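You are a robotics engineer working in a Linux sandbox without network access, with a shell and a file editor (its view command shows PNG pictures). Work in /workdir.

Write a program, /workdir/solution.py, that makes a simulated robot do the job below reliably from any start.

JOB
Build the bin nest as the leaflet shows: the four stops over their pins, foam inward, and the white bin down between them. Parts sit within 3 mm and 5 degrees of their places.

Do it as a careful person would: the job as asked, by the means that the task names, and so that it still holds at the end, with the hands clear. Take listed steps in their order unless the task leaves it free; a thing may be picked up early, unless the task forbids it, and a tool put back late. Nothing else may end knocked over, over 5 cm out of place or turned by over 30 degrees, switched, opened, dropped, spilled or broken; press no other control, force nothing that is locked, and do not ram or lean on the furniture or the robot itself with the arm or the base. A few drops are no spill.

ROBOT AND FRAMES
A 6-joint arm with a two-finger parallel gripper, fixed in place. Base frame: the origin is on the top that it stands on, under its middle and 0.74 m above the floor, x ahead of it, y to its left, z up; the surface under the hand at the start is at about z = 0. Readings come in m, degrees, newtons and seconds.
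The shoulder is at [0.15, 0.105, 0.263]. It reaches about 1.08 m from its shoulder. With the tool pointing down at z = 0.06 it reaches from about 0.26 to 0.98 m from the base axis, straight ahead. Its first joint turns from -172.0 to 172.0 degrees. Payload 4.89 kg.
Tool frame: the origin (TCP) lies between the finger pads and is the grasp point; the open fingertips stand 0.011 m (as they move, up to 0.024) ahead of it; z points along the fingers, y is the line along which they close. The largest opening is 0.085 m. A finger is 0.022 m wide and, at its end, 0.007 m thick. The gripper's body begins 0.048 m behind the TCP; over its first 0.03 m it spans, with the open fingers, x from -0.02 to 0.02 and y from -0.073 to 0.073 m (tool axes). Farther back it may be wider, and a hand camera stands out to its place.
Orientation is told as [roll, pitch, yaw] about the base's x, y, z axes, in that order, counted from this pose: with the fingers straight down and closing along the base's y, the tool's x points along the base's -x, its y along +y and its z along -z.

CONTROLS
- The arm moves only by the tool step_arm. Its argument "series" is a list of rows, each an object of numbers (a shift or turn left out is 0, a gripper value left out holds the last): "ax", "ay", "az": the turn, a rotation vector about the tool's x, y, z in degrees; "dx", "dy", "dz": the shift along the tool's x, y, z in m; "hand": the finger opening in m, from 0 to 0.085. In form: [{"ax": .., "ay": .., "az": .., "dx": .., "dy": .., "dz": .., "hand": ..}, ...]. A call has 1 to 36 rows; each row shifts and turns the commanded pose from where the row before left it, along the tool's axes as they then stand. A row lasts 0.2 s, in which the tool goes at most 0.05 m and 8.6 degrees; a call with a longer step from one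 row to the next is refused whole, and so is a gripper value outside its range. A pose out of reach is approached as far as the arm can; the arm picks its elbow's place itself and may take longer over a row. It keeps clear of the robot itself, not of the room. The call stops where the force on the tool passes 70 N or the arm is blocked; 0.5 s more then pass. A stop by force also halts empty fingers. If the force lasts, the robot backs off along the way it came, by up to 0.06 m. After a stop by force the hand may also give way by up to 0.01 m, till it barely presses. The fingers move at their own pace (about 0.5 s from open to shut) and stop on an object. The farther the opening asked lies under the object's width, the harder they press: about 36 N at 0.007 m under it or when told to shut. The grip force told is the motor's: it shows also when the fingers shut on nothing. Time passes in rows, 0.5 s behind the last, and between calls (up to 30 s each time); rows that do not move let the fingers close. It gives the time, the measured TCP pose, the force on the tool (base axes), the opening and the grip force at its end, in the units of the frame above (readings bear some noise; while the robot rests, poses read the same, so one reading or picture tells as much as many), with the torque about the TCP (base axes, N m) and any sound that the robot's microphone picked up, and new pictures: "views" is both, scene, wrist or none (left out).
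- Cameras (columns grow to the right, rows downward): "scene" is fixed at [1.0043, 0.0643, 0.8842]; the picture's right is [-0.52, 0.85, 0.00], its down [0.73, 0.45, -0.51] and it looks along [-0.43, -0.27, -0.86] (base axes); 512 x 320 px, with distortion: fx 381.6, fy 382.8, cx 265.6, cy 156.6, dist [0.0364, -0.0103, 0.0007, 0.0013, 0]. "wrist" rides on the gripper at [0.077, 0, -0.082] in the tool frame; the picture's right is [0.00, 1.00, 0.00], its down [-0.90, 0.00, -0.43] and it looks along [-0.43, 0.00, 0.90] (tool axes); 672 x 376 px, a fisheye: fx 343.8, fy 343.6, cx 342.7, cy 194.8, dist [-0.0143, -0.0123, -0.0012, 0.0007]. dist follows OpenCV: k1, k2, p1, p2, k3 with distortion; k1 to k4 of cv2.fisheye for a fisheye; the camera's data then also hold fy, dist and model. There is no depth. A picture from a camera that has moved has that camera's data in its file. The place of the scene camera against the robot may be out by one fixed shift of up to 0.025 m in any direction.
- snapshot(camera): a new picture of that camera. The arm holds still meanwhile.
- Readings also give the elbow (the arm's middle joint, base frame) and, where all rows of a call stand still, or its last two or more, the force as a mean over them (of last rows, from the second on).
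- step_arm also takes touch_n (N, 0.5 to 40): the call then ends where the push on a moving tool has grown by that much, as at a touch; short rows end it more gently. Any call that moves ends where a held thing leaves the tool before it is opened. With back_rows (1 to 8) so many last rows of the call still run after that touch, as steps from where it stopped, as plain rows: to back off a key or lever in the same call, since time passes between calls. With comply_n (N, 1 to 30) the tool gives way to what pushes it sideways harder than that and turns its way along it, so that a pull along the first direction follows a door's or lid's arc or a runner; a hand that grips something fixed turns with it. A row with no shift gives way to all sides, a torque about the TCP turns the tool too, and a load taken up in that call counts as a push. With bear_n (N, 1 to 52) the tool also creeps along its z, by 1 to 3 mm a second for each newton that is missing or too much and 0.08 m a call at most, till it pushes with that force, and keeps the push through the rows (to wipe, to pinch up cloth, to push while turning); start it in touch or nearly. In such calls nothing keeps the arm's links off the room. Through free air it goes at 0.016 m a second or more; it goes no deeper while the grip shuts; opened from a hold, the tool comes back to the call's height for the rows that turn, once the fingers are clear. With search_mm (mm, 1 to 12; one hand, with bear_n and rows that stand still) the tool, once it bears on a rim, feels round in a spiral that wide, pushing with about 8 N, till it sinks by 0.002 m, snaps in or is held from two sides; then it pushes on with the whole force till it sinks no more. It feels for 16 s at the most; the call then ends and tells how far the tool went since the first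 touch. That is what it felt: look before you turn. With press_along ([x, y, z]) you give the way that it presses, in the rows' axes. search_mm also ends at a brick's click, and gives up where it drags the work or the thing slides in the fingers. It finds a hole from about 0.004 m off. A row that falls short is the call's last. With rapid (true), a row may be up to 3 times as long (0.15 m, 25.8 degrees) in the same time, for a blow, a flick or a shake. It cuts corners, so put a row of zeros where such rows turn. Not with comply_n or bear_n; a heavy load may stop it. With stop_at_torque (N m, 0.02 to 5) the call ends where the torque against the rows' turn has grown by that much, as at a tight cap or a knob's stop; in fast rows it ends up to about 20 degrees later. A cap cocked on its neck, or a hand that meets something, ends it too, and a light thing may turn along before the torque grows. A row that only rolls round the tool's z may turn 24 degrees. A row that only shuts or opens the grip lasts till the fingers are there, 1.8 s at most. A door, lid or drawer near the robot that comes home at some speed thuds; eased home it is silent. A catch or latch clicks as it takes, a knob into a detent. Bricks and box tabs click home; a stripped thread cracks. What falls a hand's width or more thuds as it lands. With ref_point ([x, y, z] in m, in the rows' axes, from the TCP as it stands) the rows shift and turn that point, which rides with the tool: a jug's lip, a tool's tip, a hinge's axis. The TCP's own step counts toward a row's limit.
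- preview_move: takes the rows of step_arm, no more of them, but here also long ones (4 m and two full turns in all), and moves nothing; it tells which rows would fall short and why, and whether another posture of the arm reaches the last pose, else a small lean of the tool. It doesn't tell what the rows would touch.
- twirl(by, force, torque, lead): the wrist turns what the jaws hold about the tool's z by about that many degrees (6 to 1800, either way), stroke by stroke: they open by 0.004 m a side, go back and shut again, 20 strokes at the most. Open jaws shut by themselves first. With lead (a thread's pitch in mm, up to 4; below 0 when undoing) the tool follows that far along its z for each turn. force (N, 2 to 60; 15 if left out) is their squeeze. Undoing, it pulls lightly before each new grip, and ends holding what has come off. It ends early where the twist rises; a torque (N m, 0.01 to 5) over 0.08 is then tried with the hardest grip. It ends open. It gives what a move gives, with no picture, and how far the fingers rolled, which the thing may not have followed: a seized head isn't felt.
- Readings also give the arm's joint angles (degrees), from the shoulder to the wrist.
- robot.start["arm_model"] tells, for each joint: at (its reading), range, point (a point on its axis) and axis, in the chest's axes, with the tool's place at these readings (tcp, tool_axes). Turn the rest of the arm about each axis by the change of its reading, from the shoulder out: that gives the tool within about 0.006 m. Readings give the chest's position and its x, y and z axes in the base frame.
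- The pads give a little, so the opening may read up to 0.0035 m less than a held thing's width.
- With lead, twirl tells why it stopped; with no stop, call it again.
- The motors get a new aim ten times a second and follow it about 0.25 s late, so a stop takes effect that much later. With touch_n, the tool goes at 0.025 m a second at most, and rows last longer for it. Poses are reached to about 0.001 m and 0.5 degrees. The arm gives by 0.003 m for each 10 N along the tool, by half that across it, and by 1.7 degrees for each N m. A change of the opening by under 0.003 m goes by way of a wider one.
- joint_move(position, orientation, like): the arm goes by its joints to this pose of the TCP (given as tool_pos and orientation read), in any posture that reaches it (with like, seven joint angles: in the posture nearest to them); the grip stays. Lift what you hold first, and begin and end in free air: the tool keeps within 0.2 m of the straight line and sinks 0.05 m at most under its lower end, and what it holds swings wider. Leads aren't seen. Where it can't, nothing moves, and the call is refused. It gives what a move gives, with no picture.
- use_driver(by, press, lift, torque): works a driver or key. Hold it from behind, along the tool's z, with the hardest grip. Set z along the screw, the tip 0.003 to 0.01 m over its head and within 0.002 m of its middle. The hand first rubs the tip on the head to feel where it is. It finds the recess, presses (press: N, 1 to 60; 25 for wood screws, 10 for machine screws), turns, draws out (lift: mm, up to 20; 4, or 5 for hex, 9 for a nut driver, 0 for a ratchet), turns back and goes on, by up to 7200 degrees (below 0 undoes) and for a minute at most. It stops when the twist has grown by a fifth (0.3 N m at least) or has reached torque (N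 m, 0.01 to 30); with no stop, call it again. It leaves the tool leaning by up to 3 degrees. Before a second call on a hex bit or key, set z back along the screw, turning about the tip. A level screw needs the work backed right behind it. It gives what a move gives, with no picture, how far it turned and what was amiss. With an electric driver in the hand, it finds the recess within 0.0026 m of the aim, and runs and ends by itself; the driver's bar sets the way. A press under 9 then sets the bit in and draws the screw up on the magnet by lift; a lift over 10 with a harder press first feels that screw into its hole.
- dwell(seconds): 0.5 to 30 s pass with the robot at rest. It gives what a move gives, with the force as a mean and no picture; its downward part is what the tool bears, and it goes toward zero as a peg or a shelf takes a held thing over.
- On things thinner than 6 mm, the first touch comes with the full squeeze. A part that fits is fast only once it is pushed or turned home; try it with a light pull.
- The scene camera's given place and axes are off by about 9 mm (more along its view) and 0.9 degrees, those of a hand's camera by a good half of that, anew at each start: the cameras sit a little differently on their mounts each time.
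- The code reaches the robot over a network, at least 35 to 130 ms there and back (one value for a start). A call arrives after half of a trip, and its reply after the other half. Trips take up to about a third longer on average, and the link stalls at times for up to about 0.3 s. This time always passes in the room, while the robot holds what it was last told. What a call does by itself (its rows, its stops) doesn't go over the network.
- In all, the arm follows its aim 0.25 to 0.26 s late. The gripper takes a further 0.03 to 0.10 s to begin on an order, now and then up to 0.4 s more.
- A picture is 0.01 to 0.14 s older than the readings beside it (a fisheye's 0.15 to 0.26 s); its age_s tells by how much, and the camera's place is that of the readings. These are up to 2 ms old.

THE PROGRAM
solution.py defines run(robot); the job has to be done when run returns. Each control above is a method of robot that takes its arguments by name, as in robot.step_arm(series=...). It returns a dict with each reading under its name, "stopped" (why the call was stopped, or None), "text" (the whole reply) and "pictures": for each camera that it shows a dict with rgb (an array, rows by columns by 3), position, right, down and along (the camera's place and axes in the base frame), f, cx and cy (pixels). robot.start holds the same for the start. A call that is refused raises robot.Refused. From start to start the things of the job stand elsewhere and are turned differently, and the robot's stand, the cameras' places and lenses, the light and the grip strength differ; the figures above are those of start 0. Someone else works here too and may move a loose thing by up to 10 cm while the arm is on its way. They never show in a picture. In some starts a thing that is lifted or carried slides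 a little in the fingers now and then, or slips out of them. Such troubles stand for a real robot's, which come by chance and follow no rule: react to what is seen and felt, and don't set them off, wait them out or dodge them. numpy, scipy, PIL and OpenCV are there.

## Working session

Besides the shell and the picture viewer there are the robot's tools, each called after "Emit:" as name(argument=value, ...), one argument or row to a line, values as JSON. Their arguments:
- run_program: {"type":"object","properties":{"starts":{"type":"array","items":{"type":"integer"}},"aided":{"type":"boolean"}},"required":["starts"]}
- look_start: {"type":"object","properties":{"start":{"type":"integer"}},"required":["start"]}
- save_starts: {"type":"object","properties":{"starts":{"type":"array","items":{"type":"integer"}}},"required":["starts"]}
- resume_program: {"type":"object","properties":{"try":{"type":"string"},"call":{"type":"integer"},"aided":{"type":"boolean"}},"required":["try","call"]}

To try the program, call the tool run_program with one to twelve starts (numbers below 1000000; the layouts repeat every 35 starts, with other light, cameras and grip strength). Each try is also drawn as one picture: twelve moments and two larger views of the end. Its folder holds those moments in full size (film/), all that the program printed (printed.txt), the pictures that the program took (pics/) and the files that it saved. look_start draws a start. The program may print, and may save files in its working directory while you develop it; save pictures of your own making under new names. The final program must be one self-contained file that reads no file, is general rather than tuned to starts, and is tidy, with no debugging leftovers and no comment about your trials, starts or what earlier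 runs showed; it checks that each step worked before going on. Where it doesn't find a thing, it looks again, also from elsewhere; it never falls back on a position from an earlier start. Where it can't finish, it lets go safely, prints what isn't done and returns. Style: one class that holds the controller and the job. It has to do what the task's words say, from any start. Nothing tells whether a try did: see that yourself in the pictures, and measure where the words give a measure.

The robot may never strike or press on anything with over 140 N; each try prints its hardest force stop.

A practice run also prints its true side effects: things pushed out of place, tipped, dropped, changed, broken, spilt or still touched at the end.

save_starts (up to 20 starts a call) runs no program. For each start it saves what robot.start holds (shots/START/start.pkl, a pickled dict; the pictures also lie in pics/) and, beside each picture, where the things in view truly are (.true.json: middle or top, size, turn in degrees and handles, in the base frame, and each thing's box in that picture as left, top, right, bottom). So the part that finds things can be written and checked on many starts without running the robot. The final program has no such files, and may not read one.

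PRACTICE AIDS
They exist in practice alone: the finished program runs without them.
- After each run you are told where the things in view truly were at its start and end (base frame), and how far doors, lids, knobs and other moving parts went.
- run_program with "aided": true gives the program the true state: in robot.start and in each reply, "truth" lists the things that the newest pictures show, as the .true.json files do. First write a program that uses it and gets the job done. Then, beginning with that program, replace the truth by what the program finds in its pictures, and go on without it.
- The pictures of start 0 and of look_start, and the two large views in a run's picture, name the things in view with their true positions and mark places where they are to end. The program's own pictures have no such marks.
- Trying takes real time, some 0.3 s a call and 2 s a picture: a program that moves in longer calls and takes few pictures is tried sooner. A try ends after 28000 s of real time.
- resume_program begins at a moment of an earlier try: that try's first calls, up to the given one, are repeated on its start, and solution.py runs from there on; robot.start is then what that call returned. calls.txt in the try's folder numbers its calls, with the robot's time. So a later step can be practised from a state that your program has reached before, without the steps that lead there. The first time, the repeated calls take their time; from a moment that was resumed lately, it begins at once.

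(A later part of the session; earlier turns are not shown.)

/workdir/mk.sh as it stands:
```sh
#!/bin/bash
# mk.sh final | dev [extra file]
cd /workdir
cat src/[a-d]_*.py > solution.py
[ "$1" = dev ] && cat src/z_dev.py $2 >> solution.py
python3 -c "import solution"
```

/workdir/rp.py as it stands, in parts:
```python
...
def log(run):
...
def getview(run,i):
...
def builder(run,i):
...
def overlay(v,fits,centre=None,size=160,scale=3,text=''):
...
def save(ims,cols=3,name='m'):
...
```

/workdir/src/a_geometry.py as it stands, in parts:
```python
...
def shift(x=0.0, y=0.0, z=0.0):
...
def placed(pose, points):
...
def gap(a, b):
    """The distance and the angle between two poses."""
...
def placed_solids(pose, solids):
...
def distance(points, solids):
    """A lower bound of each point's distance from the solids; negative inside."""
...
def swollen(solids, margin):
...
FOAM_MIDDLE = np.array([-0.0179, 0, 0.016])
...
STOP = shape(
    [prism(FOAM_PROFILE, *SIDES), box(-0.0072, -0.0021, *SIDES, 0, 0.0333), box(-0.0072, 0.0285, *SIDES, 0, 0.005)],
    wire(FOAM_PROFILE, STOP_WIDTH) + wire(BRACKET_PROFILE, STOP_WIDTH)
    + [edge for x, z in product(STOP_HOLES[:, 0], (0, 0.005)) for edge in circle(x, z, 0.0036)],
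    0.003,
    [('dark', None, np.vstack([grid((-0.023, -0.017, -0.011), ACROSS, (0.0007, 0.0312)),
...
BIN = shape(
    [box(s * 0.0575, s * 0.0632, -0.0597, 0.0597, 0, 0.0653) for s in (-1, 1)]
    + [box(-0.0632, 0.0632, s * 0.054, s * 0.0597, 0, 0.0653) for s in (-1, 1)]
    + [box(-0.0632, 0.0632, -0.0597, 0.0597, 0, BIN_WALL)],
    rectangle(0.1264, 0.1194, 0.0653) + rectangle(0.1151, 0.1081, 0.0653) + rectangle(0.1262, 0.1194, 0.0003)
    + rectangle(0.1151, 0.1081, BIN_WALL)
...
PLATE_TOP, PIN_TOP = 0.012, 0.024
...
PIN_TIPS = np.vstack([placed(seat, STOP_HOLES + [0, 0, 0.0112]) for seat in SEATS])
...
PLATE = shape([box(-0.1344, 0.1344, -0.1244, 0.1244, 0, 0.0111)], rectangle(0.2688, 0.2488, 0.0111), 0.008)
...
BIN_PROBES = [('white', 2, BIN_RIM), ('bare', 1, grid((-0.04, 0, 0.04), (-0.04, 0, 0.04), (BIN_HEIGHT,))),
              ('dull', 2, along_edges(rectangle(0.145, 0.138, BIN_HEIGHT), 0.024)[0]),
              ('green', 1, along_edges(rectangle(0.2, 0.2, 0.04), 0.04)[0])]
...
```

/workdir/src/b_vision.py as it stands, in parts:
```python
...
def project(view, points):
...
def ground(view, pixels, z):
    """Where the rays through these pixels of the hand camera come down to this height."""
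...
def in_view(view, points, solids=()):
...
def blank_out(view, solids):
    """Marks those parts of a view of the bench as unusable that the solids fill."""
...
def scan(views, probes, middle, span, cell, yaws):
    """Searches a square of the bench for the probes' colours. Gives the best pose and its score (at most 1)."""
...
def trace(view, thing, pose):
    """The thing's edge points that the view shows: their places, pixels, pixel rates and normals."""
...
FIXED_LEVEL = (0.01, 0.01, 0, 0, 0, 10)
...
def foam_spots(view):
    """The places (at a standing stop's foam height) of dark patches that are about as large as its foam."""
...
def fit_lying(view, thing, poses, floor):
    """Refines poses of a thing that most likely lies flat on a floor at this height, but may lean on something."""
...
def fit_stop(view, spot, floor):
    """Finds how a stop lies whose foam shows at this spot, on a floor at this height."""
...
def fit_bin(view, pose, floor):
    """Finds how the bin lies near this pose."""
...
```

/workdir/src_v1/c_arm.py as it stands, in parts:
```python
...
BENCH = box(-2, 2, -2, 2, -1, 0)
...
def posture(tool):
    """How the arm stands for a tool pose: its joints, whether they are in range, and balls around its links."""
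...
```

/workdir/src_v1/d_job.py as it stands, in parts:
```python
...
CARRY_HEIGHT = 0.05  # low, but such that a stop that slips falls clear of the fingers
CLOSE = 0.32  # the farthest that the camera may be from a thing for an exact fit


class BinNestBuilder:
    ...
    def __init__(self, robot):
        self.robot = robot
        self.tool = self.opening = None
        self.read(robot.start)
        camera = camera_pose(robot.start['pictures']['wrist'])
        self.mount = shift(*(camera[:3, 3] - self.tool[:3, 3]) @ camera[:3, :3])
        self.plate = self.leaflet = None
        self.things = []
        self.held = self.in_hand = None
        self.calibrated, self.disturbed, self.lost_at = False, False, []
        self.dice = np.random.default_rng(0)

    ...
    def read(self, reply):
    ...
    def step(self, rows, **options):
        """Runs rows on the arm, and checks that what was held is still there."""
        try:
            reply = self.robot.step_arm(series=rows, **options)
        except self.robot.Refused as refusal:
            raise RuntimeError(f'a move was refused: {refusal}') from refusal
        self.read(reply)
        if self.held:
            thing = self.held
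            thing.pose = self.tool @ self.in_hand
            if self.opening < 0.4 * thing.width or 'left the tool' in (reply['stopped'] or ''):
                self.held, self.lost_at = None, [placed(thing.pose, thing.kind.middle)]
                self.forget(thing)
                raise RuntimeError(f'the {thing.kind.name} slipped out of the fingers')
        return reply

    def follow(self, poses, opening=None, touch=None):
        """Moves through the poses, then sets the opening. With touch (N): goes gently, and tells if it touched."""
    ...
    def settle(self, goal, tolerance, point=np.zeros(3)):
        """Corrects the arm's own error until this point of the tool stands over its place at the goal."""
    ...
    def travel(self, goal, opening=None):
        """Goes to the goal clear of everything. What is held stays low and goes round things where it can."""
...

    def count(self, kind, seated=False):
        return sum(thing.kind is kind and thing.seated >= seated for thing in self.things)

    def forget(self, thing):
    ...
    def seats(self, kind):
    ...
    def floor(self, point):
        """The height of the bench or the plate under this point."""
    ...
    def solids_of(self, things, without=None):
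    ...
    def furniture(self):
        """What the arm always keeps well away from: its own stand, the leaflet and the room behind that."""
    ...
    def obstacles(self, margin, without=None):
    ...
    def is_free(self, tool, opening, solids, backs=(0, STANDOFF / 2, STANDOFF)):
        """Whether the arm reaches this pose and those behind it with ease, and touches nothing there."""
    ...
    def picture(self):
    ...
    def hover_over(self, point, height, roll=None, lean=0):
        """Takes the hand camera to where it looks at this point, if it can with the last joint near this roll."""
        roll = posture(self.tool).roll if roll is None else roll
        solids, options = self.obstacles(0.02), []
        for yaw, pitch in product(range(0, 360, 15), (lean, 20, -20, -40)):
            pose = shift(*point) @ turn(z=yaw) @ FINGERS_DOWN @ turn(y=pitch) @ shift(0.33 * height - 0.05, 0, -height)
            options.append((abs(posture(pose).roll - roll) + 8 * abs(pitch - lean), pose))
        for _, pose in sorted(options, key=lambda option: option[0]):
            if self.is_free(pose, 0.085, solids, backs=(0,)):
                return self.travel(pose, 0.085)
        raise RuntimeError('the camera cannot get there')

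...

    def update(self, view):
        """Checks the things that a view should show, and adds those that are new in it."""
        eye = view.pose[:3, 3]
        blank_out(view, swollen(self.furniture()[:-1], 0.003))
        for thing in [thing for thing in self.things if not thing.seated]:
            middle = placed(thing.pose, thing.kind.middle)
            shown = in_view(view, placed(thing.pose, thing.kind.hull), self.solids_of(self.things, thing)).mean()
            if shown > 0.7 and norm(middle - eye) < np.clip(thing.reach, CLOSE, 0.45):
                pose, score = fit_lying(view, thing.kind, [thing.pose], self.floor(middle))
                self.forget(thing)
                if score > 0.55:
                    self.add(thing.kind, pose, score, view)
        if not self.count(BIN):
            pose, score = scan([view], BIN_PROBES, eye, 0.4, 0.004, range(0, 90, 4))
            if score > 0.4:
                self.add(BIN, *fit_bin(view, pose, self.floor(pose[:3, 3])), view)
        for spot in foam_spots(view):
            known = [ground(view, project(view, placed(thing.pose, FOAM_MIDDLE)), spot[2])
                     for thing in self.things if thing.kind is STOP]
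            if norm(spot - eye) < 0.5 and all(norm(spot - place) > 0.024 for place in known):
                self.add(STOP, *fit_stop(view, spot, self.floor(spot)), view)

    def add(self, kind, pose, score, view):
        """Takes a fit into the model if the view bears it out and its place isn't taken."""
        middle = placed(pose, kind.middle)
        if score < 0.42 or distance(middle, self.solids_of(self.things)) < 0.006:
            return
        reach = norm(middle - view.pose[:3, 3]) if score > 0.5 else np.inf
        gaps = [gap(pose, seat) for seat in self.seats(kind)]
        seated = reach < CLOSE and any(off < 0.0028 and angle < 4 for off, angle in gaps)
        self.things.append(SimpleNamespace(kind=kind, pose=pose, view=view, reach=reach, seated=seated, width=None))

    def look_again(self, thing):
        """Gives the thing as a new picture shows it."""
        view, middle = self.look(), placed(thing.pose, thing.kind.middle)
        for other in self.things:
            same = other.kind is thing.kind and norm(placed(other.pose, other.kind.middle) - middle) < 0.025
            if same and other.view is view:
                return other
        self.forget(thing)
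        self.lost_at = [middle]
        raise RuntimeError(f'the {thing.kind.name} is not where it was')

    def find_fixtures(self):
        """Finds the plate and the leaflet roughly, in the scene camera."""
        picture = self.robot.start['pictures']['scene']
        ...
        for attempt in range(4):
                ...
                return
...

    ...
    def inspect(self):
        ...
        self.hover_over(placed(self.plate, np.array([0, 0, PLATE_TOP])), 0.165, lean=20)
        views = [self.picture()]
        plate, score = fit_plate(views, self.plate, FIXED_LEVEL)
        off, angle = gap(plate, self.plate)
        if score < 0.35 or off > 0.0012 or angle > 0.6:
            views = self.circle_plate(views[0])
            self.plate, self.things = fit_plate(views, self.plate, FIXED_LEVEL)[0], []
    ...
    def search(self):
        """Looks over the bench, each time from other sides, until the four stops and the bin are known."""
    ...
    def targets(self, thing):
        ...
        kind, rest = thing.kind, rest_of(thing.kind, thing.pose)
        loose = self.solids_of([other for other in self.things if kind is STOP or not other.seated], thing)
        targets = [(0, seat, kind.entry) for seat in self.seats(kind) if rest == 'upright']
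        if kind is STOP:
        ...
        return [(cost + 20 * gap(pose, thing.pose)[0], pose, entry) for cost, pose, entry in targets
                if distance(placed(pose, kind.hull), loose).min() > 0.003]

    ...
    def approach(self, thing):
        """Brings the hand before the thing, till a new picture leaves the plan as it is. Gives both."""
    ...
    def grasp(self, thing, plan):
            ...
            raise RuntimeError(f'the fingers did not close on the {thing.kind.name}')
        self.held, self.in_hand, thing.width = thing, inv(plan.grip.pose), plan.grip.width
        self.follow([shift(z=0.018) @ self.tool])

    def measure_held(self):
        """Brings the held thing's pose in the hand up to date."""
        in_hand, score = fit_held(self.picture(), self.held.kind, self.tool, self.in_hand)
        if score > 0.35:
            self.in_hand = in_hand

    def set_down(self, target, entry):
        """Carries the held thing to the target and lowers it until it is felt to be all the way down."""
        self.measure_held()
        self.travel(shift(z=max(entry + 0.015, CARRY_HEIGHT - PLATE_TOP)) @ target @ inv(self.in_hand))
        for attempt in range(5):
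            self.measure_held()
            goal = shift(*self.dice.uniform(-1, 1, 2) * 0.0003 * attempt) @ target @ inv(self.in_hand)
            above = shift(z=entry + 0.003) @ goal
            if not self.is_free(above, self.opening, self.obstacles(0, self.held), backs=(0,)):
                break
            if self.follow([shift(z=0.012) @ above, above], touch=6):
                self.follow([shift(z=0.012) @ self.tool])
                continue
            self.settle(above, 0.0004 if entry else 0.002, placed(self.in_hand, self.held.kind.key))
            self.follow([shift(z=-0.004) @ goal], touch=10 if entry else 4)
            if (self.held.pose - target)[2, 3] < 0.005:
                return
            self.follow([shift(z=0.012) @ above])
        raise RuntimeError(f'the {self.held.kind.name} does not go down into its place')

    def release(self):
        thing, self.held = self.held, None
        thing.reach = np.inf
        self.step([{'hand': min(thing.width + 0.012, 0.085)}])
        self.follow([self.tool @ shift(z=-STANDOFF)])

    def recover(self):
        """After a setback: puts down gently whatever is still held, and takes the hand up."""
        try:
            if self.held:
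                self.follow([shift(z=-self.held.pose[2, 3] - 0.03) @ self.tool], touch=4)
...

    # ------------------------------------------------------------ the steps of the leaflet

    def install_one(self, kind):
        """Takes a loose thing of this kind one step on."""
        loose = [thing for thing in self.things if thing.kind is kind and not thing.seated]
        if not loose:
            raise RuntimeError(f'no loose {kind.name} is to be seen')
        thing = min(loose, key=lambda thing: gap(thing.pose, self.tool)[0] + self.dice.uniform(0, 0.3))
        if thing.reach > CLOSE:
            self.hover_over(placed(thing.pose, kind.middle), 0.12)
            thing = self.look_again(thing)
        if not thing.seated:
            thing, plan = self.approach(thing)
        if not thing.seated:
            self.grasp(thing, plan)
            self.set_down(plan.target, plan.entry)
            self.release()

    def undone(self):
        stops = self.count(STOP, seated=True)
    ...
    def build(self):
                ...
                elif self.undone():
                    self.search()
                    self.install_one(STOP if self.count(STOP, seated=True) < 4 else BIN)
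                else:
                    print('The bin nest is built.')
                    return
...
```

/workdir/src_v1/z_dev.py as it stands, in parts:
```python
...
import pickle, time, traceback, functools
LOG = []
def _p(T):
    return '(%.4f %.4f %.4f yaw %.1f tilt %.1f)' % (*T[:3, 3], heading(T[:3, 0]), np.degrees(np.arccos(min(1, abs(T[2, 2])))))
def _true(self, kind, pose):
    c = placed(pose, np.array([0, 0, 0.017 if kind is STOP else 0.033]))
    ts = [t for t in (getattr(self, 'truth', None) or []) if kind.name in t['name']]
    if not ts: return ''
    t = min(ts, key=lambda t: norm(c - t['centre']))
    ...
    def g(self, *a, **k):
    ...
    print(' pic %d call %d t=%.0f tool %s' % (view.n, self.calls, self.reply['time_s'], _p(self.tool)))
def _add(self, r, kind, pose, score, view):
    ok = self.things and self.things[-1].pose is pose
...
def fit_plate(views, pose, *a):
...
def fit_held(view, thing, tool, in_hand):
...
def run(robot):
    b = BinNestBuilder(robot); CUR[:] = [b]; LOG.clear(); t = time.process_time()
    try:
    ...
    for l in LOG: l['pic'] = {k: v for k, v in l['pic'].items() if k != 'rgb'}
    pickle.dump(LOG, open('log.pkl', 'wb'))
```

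View /workdir/pics/m.png

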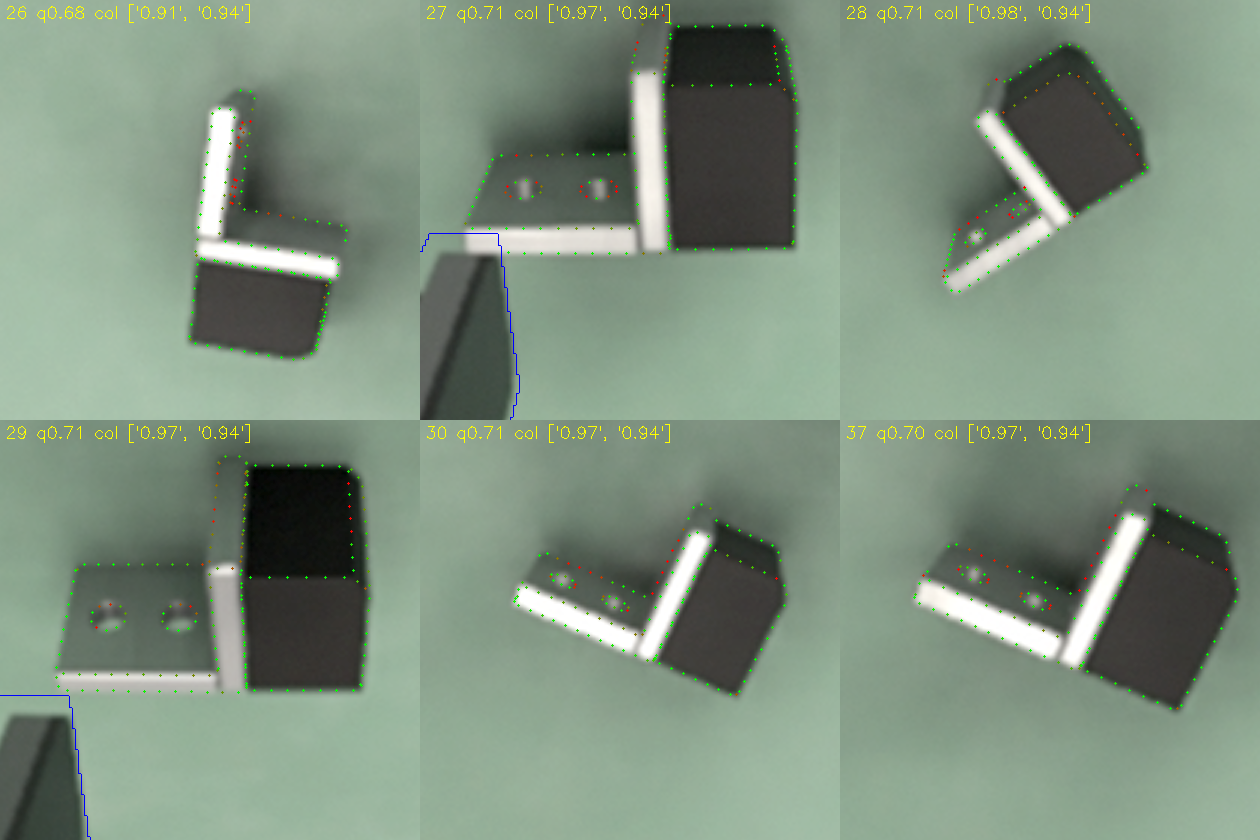

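```bash
cd /workdir && python3 - <<'EOF'
p='src/d_job.py'; s=open(p).read()
def rep(a,b,new):
    global s
    i=s.index(a); j=s.index(b,i); s=s[:i]+new+s[j:]
rep("    def update(self, view):","    def look_again(",'''    def update(self, view):
        """Checks the things that a view should show, and adds those that are new in it."""
        blank_out(view, swollen(self.furniture()[:-1], 0.003))
        if not self.count(BIN, seated=True):
            self.update_bin(view)
        blank_out(view, swollen(self.solids_of(bin for bin in self.known(BIN) if bin.reach < np.inf), 0.002))
        self.update_stops(view)

    def refit(self, view, thing, within):
        """A known thing's pose and its quality in a new view, or None if the view can't tell."""
        middle = placed(thing.pose, thing.kind.middle)
        shown = in_view(view, placed(thing.pose, thing.kind.hull), self.solids_of(self.things, thing)).mean()
        if shown > 0.55 and norm(middle - view.pose[:3, 3]) < within:
            return fit_lying(view, thing.kind, [thing.pose], self.floor(middle))
        return None

    def update_bin(self, view):
        """The bin stays in the model, as something to keep clear of, until it is seen elsewhere."""
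        known = self.known(BIN)
        fit = self.refit(view, known[0], 0.5) if known else None
        if fit and fit[1] < SURE:
            known[0].reach = np.inf
        if not known or known[0].reach == np.inf and not (fit and fit[1] >= SURE):
            pose, score = scan([view], BIN_PROBES, view.pose[:2, 3], 0.4, 0.004, range(0, 90, 4))
            fit = fit_bin(view, pose, self.floor(pose[:3, 3])) if score > 0.35 else None
        if fit:
            self.add(BIN, *fit, view, instead_of=known[0] if known else None)

    def update_stops(self, view):
        for thing in self.known(STOP):
            fit = None if thing.seated else self.refit(view, thing, np.clip(thing.reach, CLOSE, 0.45))
            if fit:
                self.forget(thing)
                if fit[1] >= SURE:
                    self.add(STOP, *fit, view)
        for spot in foam_spots(view):
            known = [ground(view, project(view, placed(thing.pose, FOAM_MIDDLE)), spot[2])
                     for thing in self.known(STOP)]
            if norm(spot - view.pose[:3, 3]) < 0.47 and all(norm(spot - place) > 0.024 for place in known):
                self.add(STOP, *fit_stop(view, spot, self.floor(spot)), view)

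    def add(self, kind, pose, score, view, instead_of=None):
        """Takes a fit into the model if the view bears it out and the thing can be there."""
        hull, middle = placed(pose, kind.hull), placed(pose, kind.middle)
        taken = distance(middle, self.solids_of(self.things, instead_of)) < 0.006
        sunk = distance(hull, [BENCH] + placed_solids(self.plate, PLATE.solids)).min() < -0.005
        if score < LIKELY or taken or sunk or in_view(view, hull).mean() < 0.45:
            return
        reach = norm(middle - view.pose[:3, 3]) if score >= SURE else np.inf
        gaps = [gap(pose, seat) for seat in self.seats(kind)]
        seated = reach < CLOSE and any(off < 0.0028 and angle < 4 for off, angle in gaps)
        self.forget(instead_of)
        self.things.append(SimpleNamespace(kind=kind, pose=pose, view=view, reach=reach, seated=seated))

''')
s=s.replace('''    def count(self, kind, seated=False):
        return sum(thing.kind is kind and thing.seated >= seated for thing in self.things)
''','''    def known(self, kind):
        return [thing for thing in self.things if thing.kind is kind]

    def count(self, kind, seated=False):
        return sum(thing.seated >= seated for thing in self.known(kind))
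''')
s=s.replace('''CLOSE = 0.32  # the farthest that the camera may be from a thing for an exact fit
''','''CLOSE = 0.32  # the farthest that the camera may be from a thing for an exact fit
LIKELY, SURE = 0.42, 0.52  # the quality of a fit that is worth a closer look, and of one that is beyond doubt
''')
s=s.replace("        self.held = self.in_hand = None\n","        self.held = self.in_hand = self.grip_width = self.source = None\n")
s=s.replace("self.opening < 0.4 * thing.width","self.opening < 0.4 * self.grip_width")
s=s.replace("self.held, self.in_hand, thing.width = thing, inv(plan.grip.pose), plan.grip.width","self.held, self.source = thing, thing.pose\n        self.in_hand, self.grip_width = inv(plan.grip.pose), plan.grip.width")
s=s.replace("min(thing.width + 0.012, 0.085)","self.grip_width + 0.012")
rep("    def measure_held(self):","    def release(self):",'''    def measure_held(self):
        """Brings the held thing's pose in the hand up to date. Gives the view past it."""
        view = self.picture()
        in_hand, score = fit_held(view, self.held.kind, self.tool, self.in_hand)
        if score > 0.35:
            self.in_hand, self.held.pose = in_hand, self.tool @ in_hand
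        blank_out(view, swollen(self.solids_of(self.things), 0.003))
        return view

    def plate_has_moved(self, view, tolerance):
        plate, score = fit_plate([view], self.plate, FIXED_LEVEL)
        return score < 0.3 or norm(placed(plate, PIN_TIPS) - placed(self.plate, PIN_TIPS), axis=1).max() > tolerance

    def set_down(self, target, entry):
        """Carries the held thing to the target and lowers it until it is felt to be all the way down."""
        self.measure_held()
        self.travel(shift(z=max(entry + 0.015, CARRY_HEIGHT - PLATE_TOP)) @ target @ inv(self.in_hand))
        for attempt in range(5):
            view = self.measure_held()
            if entry and self.plate_has_moved(view, 0.004):
                raise RuntimeError('the plate is not where it was')
            goal = shift(*self.dice.uniform(-1, 1, 2) * 0.0003 * attempt) @ target @ inv(self.in_hand)
            above = shift(z=entry + 0.003) @ goal
            if not self.is_free(goal, self.opening, self.obstacles(-0.001, self.held), backs=(0,)):
                break
            if self.follow([shift(z=0.012) @ above, above], touch=6):
                self.follow([shift(z=0.012) @ self.tool])
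                continue
            self.settle(above, 0.0004 if entry else 0.002, placed(self.in_hand, self.held.kind.key))
            self.follow([shift(z=-0.004) @ goal], touch=10 if entry else 4)
            if (self.held.pose - target)[2, 3] < 0.005:
                return self.release()
            self.follow([shift(z=0.012) @ above])
        raise RuntimeError(f'the {self.held.kind.name} does not go down into its place')

''')
rep("    def recover(self):","    # ------------------------------------------------------------ the steps",'''    def let_go(self):
        """Puts what is held back where it came from, or else gently down where it is."""
        try:
            self.set_down(self.source, 0)
        except RuntimeError:
            if self.held:
                self.follow([shift(z=-self.held.pose[2, 3] - 0.03) @ self.tool], touch=4)
                self.release()

    def recover(self):
        """After a setback: empties the hand and takes it up."""
        try:
            if self.held:
                self.let_go()
            if self.tool[2, 3] < 0.12:
                self.follow([self.tool @ shift(z=-0.05)])
        except RuntimeError as setback:
            print(f'Setback: {setback}.')

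''')
s=s.replace('''        views = [self.picture()]
        plate, score = fit_plate(views, self.plate, FIXED_LEVEL)
        off, angle = gap(plate, self.plate)
        if score < 0.35 or off > 0.0012 or angle > 0.6:
''','''        views = [self.picture()]
        if self.plate_has_moved(views[0], 0.0015):
''')
rep("    def install_one(self, kind):","    def undone(",'''    def install_one(self, kind):
        """Takes a loose thing of this kind one step on."""
        loose = [thing for thing in self.known(kind) if not thing.seated]
        if not loose:
            raise RuntimeError(f'no loose {kind.name} is to be seen')
        thing = min(loose, key=lambda thing: gap(thing.pose, self.tool)[0] + self.dice.uniform(0, 0.3))
        if thing.reach > CLOSE:
            thing = self.look_closely(thing)
        if not thing.seated:
            thing, plan = self.approach(thing)
        if not thing.seated:
            self.grasp(thing, plan)
            self.set_down(plan.target, plan.entry)

''')
s=s.replace('''    def find_fixtures(self):''','''    def look_closely(self, thing):
        try:
            roll = posture(self.tool).roll + self.dice.uniform(-30, 30)
            self.hover_over(placed(thing.pose, thing.kind.middle), 0.12, roll)
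        except RuntimeError:
            self.forget(thing)
            raise
        return self.look_again(thing)

    def find_fixtures(self):''')
s=s.replace('''                    self.search()
                    self.install_one(STOP if self.count(STOP, seated=True) < 4 else BIN)
''','''                    self.search()
                    if self.undone():
                        self.install_one(STOP if self.count(STOP, seated=True) < 4 else BIN)
''')
s=s.replace('''        loose = self.solids_of([other for other in self.things if kind is STOP or not other.seated], thing)
''','''        others = [solid for other in self.things
                  for solid in swollen(self.solids_of([other], thing), -0.003 if other.seated else 0.003)]
''')
s=s.replace("if distance(placed(pose, kind.hull), loose).min() > 0.003]","if distance(placed(pose, np.vstack([kind.hull, kind.middle])), others).min() > 0]")
open(p,'w').write(s)

p='src/z_dev.py'; s=open(p).read()
s=s.replace("LOG = []\n","""LOG = []
_print = print
DETAIL = []
def print(*a):
    text = ' '.join(str(x) for x in a); DETAIL.append(text)
    if not text.startswith((' ', 'CAL', 'FIX')) or 'STOPPED' in text: _print(text[:200] if 'Traceback' not in text else text)
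""")
s=s.replace("def _add(self, r, kind, pose, score, view):","def _add(self, r, kind, pose, score, view, instead_of=None):")
s=s.replace("    pickle.dump(LOG, open('log.pkl', 'wb'))","    pickle.dump(LOG, open('log.pkl', 'wb')); open('detail.txt', 'w').write('\\n'.join(DETAIL) + '\\n')")
s=s.replace("LOG.clear();","LOG.clear(); DETAIL.clear();")
open(p,'w').write(s)
EOF
./mk.sh dev && cat > v2.py <<'EOF'
from rp import *
# plate check in the pre-insertion views; final inspection with bin
for run in ('010_start0','010_start27'):
    L=log(run)
    for i,l in enumerate(L):
        if l['held'] and i>5 and norm(l['tool'][:2,3]-L[-1]['plate'][:2,3])<0.13:
            b=builder(run,i); v=getview(run,i); blank_out(v,swollen(b.solids_of(b.things),0.003))
            p,q=fit_plate([v],b.plate,FIXED_LEVEL)
            print(run,i,l['held'],'q%.2f n%d'%(q,len(trace(v,PLATE,p)[0])),'%.1f'%(1000*norm(placed(p,PIN_TIPS)-placed(b.plate,PIN_TIPS),axis=1).max()))
    i=max(i for i,l in enumerate(L) if l['held']=='bin')+1
    b=builder(run,i); v=getview(run,i)
    for t in b.things: t.seated,t.reach=False,np.inf
    add=b.add
    b.add=lambda k,p,q,*a,**kw:(print(' ',k.name,'q%.2f'%q,'inview %.2f'%in_view(v,placed(p,k.hull)).mean(),['%.1f %.1f'%(1000*o,an) for o,an in [min((gap(p,s) for s in b.seats(k)),key=lambda g:g[0]+g[1]/1000)]]),add(k,p,q,*a,**kw))
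    b.update(v); print([(t.kind.name,t.seated) for t in b.things])
    save([overlay(v,[(t.kind,t.pose) for t in b.things],scale=2)],1)
EOF
python3 v2.py
```

```text
010_start0 8 stop q0.68 n66 0.8
010_start0 12 stop q0.72 n63 0.7
010_start0 16 stop q0.72 n64 0.7
010_start0 20 stop q0.64 n64 0.2
010_start0 24 bin q0.66 n31 0.5
  bin q0.76 inview 1.00 ['1.1 0.3']
  stop q0.68 inview 0.78 ['0.7 1.2']
  stop q0.66 inview 0.70 ['0.5 0.7']
  stop q0.65 inview 0.64 ['0.5 0.9']
  stop q0.63 inview 0.65 ['0.7 0.8']
[('bin', True), ('stop', True), ('stop', True), ('stop', True), ('stop', True)]
010_start27 9 stop q0.65 n63 1.0
010_start27 13 stop q0.57 n64 1.6
010_start27 17 stop q0.64 n62 0.6
010_start27 22 stop q0.56 n70 0.8
010_start27 26 bin q0.61 n36 0.6
  bin q0.81 inview 1.00 ['1.0 0.4']
  stop q0.73 inview 0.72 ['0.8 0.6']
  stop q0.68 inview 0.77 ['0.9 0.9']
  stop q0.66 inview 0.61 ['0.3 0.3']
  stop q0.60 inview 0.62 ['0.3 0.6']
  stop q0.20 inview 0.32 ['110.3 117.5']
[('bin', True), ('stop', True), ('stop', True), ('stop', True), ('stop', True)]
```

View /workdir/pics/m.png

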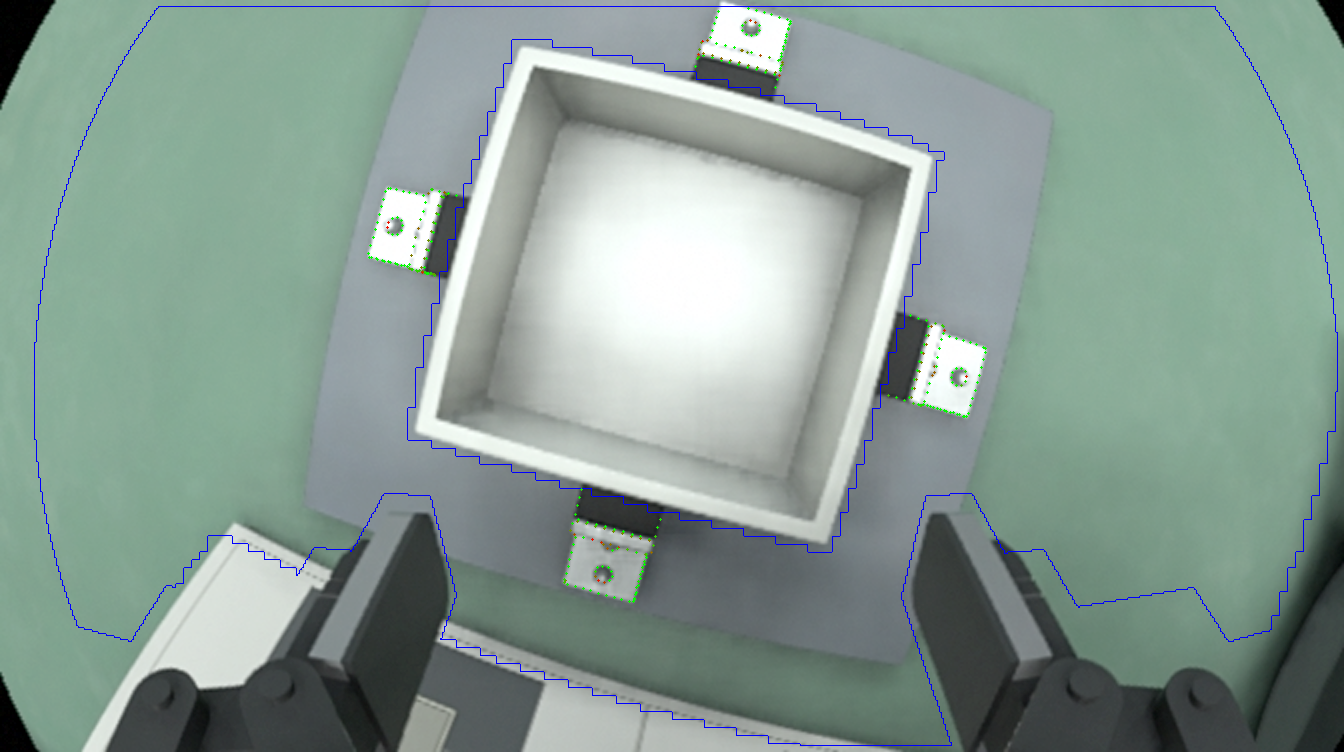

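```bash
cd /workdir && sed -i 's/shift(0.33 \* height - 0.05, 0, -height)/shift(0.33 * height - 0.04, 0, -height)/' src/d_job.py && ./mk.sh dev
```

```text
(no output)
```

Emit:
run_program(
  starts=[1,2,3,4,5,6],
  aided=true,
)

```text
start 1: the program ran to its end; ended at 381 s after 195 calls; force stops 0; side effects: none; picture: runs/011_start1/film.png
truly, at the start (base frame, m): padded stop middle [0.743, -0.058, 0.017], turned 54.0 degrees; padded stop middle [0.903, -0.167, 0.017], turned -95.0 degrees; padded stop middle [0.758, -0.218, 0.017], turned 114.0 degrees; padded stop middle [0.375, 0.012, 0.017], turned -22.0 degrees; empty parts bin middle [0.295, -0.266, 0.033], turned -152.0 degrees; nest plate middle [0.55, -0.19, 0.012], turned 180.0 degrees; leaflet middle [0.46, -0.509, 0.133], turned -175.0 degrees
truly, at the end (base frame, m): padded stop middle [0.457, -0.19, 0.029], turned 180.0 degrees; padded stop middle [0.55, -0.28, 0.029], turned -90.0 degrees; padded stop middle [0.55, -0.101, 0.029], turned 90.0 degrees; padded stop middle [0.643, -0.19, 0.029], turned 0.0 degrees; empty parts bin middle [0.551, -0.191, 0.045], turned 180.0 degrees; nest plate middle [0.55, -0.19, 0.012], turned 180.0 degrees; leaflet middle [0.46, -0.509, 0.133], turned -175.0 degrees
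Setback: the stop does not go down into its place.
   STOPPED 61 stopped in row 8: the held thing left the tool; the commanded pose is now the measured one [-0.1, 0.0, -0.4]
Setback: the stop slipped out of the fingers.
   STOPPED 125 stopped in row 10: the held thing left the tool; the commanded pose is now the measured one [0.0, 0.6, -0.7]
Setback: the stop slipped out of the fingers.
   STOPPED 142 stopped in row 21: the held thing left the tool; the commanded pose is now the measured one [-0.7, 0.8, 0.5]
Setback: the stop slipped out of the fingers.
The bin nest is built.
END calls 195 pics 44 t=381 cpu 76

start 2: the program ran to its end; ended at 266 s after 138 calls; force stops 0; side effects: none; picture: runs/011_start2/film.png
truly, at the start (base frame, m): padded stop middle [0.604, -0.088, 0.017], turned -155.0 degrees; padded stop middle [0.796, -0.307, 0.017], turned -107.0 degrees; padded stop middle [0.717, -0.323, 0.017], turned 133.0 degrees; padded stop middle [0.33, -0.118, 0.017], turned -11.0 degrees; empty parts bin middle [0.212, -0.367, 0.033], turned 154.0 degrees; nest plate middle [0.5, -0.29, 0.012], turned 180.0 degrees; leaflet middle [0.607, -0.569, 0.133], turned -174.0 degrees
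truly, at the end (base frame, m): padded stop middle [0.407, -0.29, 0.029], turned 180.0 degrees; padded stop middle [0.5, -0.38, 0.029], turned -90.0 degrees; padded stop middle [0.593, -0.29, 0.029], turned 0.0 degrees; padded stop middle [0.5, -0.2, 0.029], turned 90.0 degrees; empty parts bin middle [0.501, -0.29, 0.045], turned 180.0 degrees; nest plate middle [0.5, -0.29, 0.012], turned 180.0 degrees; leaflet middle [0.607, -0.569, 0.133], turned -174.0 degrees
The bin nest is built.
END calls 138 pics 31 t=266 cpu 47

start 3: the program ran to its end; ended at 249 s after 115 calls; force stops 0; side effects: none; picture: runs/011_start3/film.png
truly, at the start (base frame, m): padded stop middle [0.147, 0.788, 0.017], turned -100.0 degrees; padded stop middle [0.321, 0.853, 0.017], turned 143.0 degrees; padded stop middle [0.365, 0.749, 0.017], turned -128.0 degrees; padded stop middle [0.156, 0.357, 0.017], turned 81.0 degrees; empty parts bin middle [0.363, 0.246, 0.033], turned -82.0 degrees; leaflet middle [0.583, 0.445, 0.133], turned -92.0 degrees; nest plate middle [0.29, 0.55, 0.012], turned -90.0 degrees
truly, at the end (base frame, m): padded stop middle [0.2, 0.55, 0.029], turned 180.0 degrees; padded stop middle [0.29, 0.458, 0.029], turned -89.0 degrees; padded stop middle [0.29, 0.643, 0.029], turned 90.0 degrees; padded stop middle [0.379, 0.551, 0.029], turned 0.0 degrees; empty parts bin middle [0.29, 0.551, 0.045], turned -90.0 degrees; nest plate middle [0.29, 0.55, 0.012], turned -90.0 degrees; leaflet middle [0.583, 0.445, 0.133], turned -92.0 degrees
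The bin nest is built.
END calls 115 pics 28 t=249 cpu 38

start 4: the program ran to its end; ended at 289 s after 129 calls; force stops 0; side effects: none; picture: runs/011_start4/film.png
truly, at the start (base frame, m): padded stop middle [0.658, -0.012, 0.017], turned -173.0 degrees; padded stop middle [0.859, -0.114, 0.017], turned -175.0 degrees; padded stop middle [0.788, -0.226, 0.017], turned -14.0 degrees; padded stop middle [0.41, -0.013, 0.017], turned -9.0 degrees; empty parts bin middle [0.297, -0.25, 0.033], turned 173.0 degrees; leaflet middle [0.552, -0.476, 0.133], turned 172.0 degrees; nest plate middle [0.55, -0.19, 0.012], turned -180.0 degrees
truly, at the end (base frame, m): padded stop middle [0.55, -0.1, 0.029], turned 90.0 degrees; padded stop middle [0.55, -0.28, 0.029], turned -90.0 degrees; padded stop middle [0.457, -0.19, 0.029], turned 180.0 degrees; padded stop middle [0.644, -0.19, 0.029], turned 0.0 degrees; empty parts bin middle [0.551, -0.19, 0.045], turned 180.0 degrees; nest plate middle [0.55, -0.19, 0.012], turned 180.0 degrees; leaflet middle [0.552, -0.476, 0.133], turned 172.0 degrees
Setback: the stop is not where it was.
   STOPPED 46 stopped in row 10: the held thing left the tool; the commanded pose is now the measured one [0.5, -0.3, -0.1]
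Setback: the stop slipped out of the fingers.
The bin nest is built.
END calls 129 pics 34 t=289 cpu 55

start 5: the program ran to its end; ended at 337 s after 151 calls; force stops 0; side effects: none; picture: runs/011_start5/film.png
truly, at the start (base frame, m): padded stop middle [0.695, -0.229, 0.017], turned -155.0 degrees; padded stop middle [0.788, -0.172, 0.017], turned -122.0 degrees; padded stop middle [0.704, -0.444, 0.017], turned -54.0 degrees; padded stop middle [0.418, -0.101, 0.017], turned -42.0 degrees; empty parts bin middle [0.217, -0.321, 0.033], turned 157.0 degrees; leaflet middle [0.573, -0.6, 0.133], turned 178.0 degrees; nest plate middle [0.5, -0.29, 0.012], turned 180.0 degrees
truly, at the end (base frame, m): padded stop middle [0.407, -0.29, 0.029], turned 180.0 degrees; padded stop middle [0.5, -0.201, 0.029], turned 90.0 degrees; padded stop middle [0.593, -0.29, 0.029], turned 0.0 degrees; padded stop middle [0.5, -0.38, 0.029], turned -90.0 degrees; empty parts bin middle [0.5, -0.29, 0.045], turned -180.0 degrees; nest plate middle [0.5, -0.29, 0.012], turned 180.0 degrees; leaflet middle [0.573, -0.6, 0.133], turned 178.0 degrees
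   STOPPED 46 stopped in row 21: the held thing left the tool; the commanded pose is now the measured one [0.0, 0.2, 0.0]
Setback: the stop slipped out of the fingers.
   STOPPED 103 stopped in row 22: the held thing left the tool; the commanded pose is now the measured one [-0.1, 0.8, -0.4]
Setback: the stop slipped out of the fingers.
The bin nest is built.
END calls 151 pics 36 t=337 cpu 65

start 6: the program ran to its end; ended at 267 s after 137 calls; force stops 0; side effects: none; picture: runs/011_start6/film.png
truly, at the start (base frame, m): padded stop middle [0.759, -0.072, 0.017], turned -162.0 degrees; padded stop middle [0.875, -0.184, 0.017], turned -113.0 degrees; padded stop middle [0.761, -0.147, 0.017], turned 168.0 degrees; padded stop middle [0.366, -0.007, 0.017], turned 52.0 degrees; empty parts bin middle [0.28, -0.271, 0.033], turned -157.0 degrees; nest plate middle [0.55, -0.19, 0.012], turned 180.0 degrees
truly, at the end (base frame, m): padded stop middle [0.644, -0.19, 0.029], turned 0.0 degrees; padded stop middle [0.55, -0.28, 0.029], turned -90.0 degrees; padded stop middle [0.457, -0.19, 0.029], turned -180.0 degrees; padded stop middle [0.55, -0.101, 0.029], turned 90.0 degrees; empty parts bin middle [0.551, -0.191, 0.045], turned 0.0 degrees; nest plate middle [0.55, -0.19, 0.012], turned -180.0 degrees; leaflet middle [0.607, -0.473, 0.133], turned -178.0 degrees
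Setback: the stop is not where it was.
The bin nest is built.
END calls 137 pics 31 t=267 cpu 41
```

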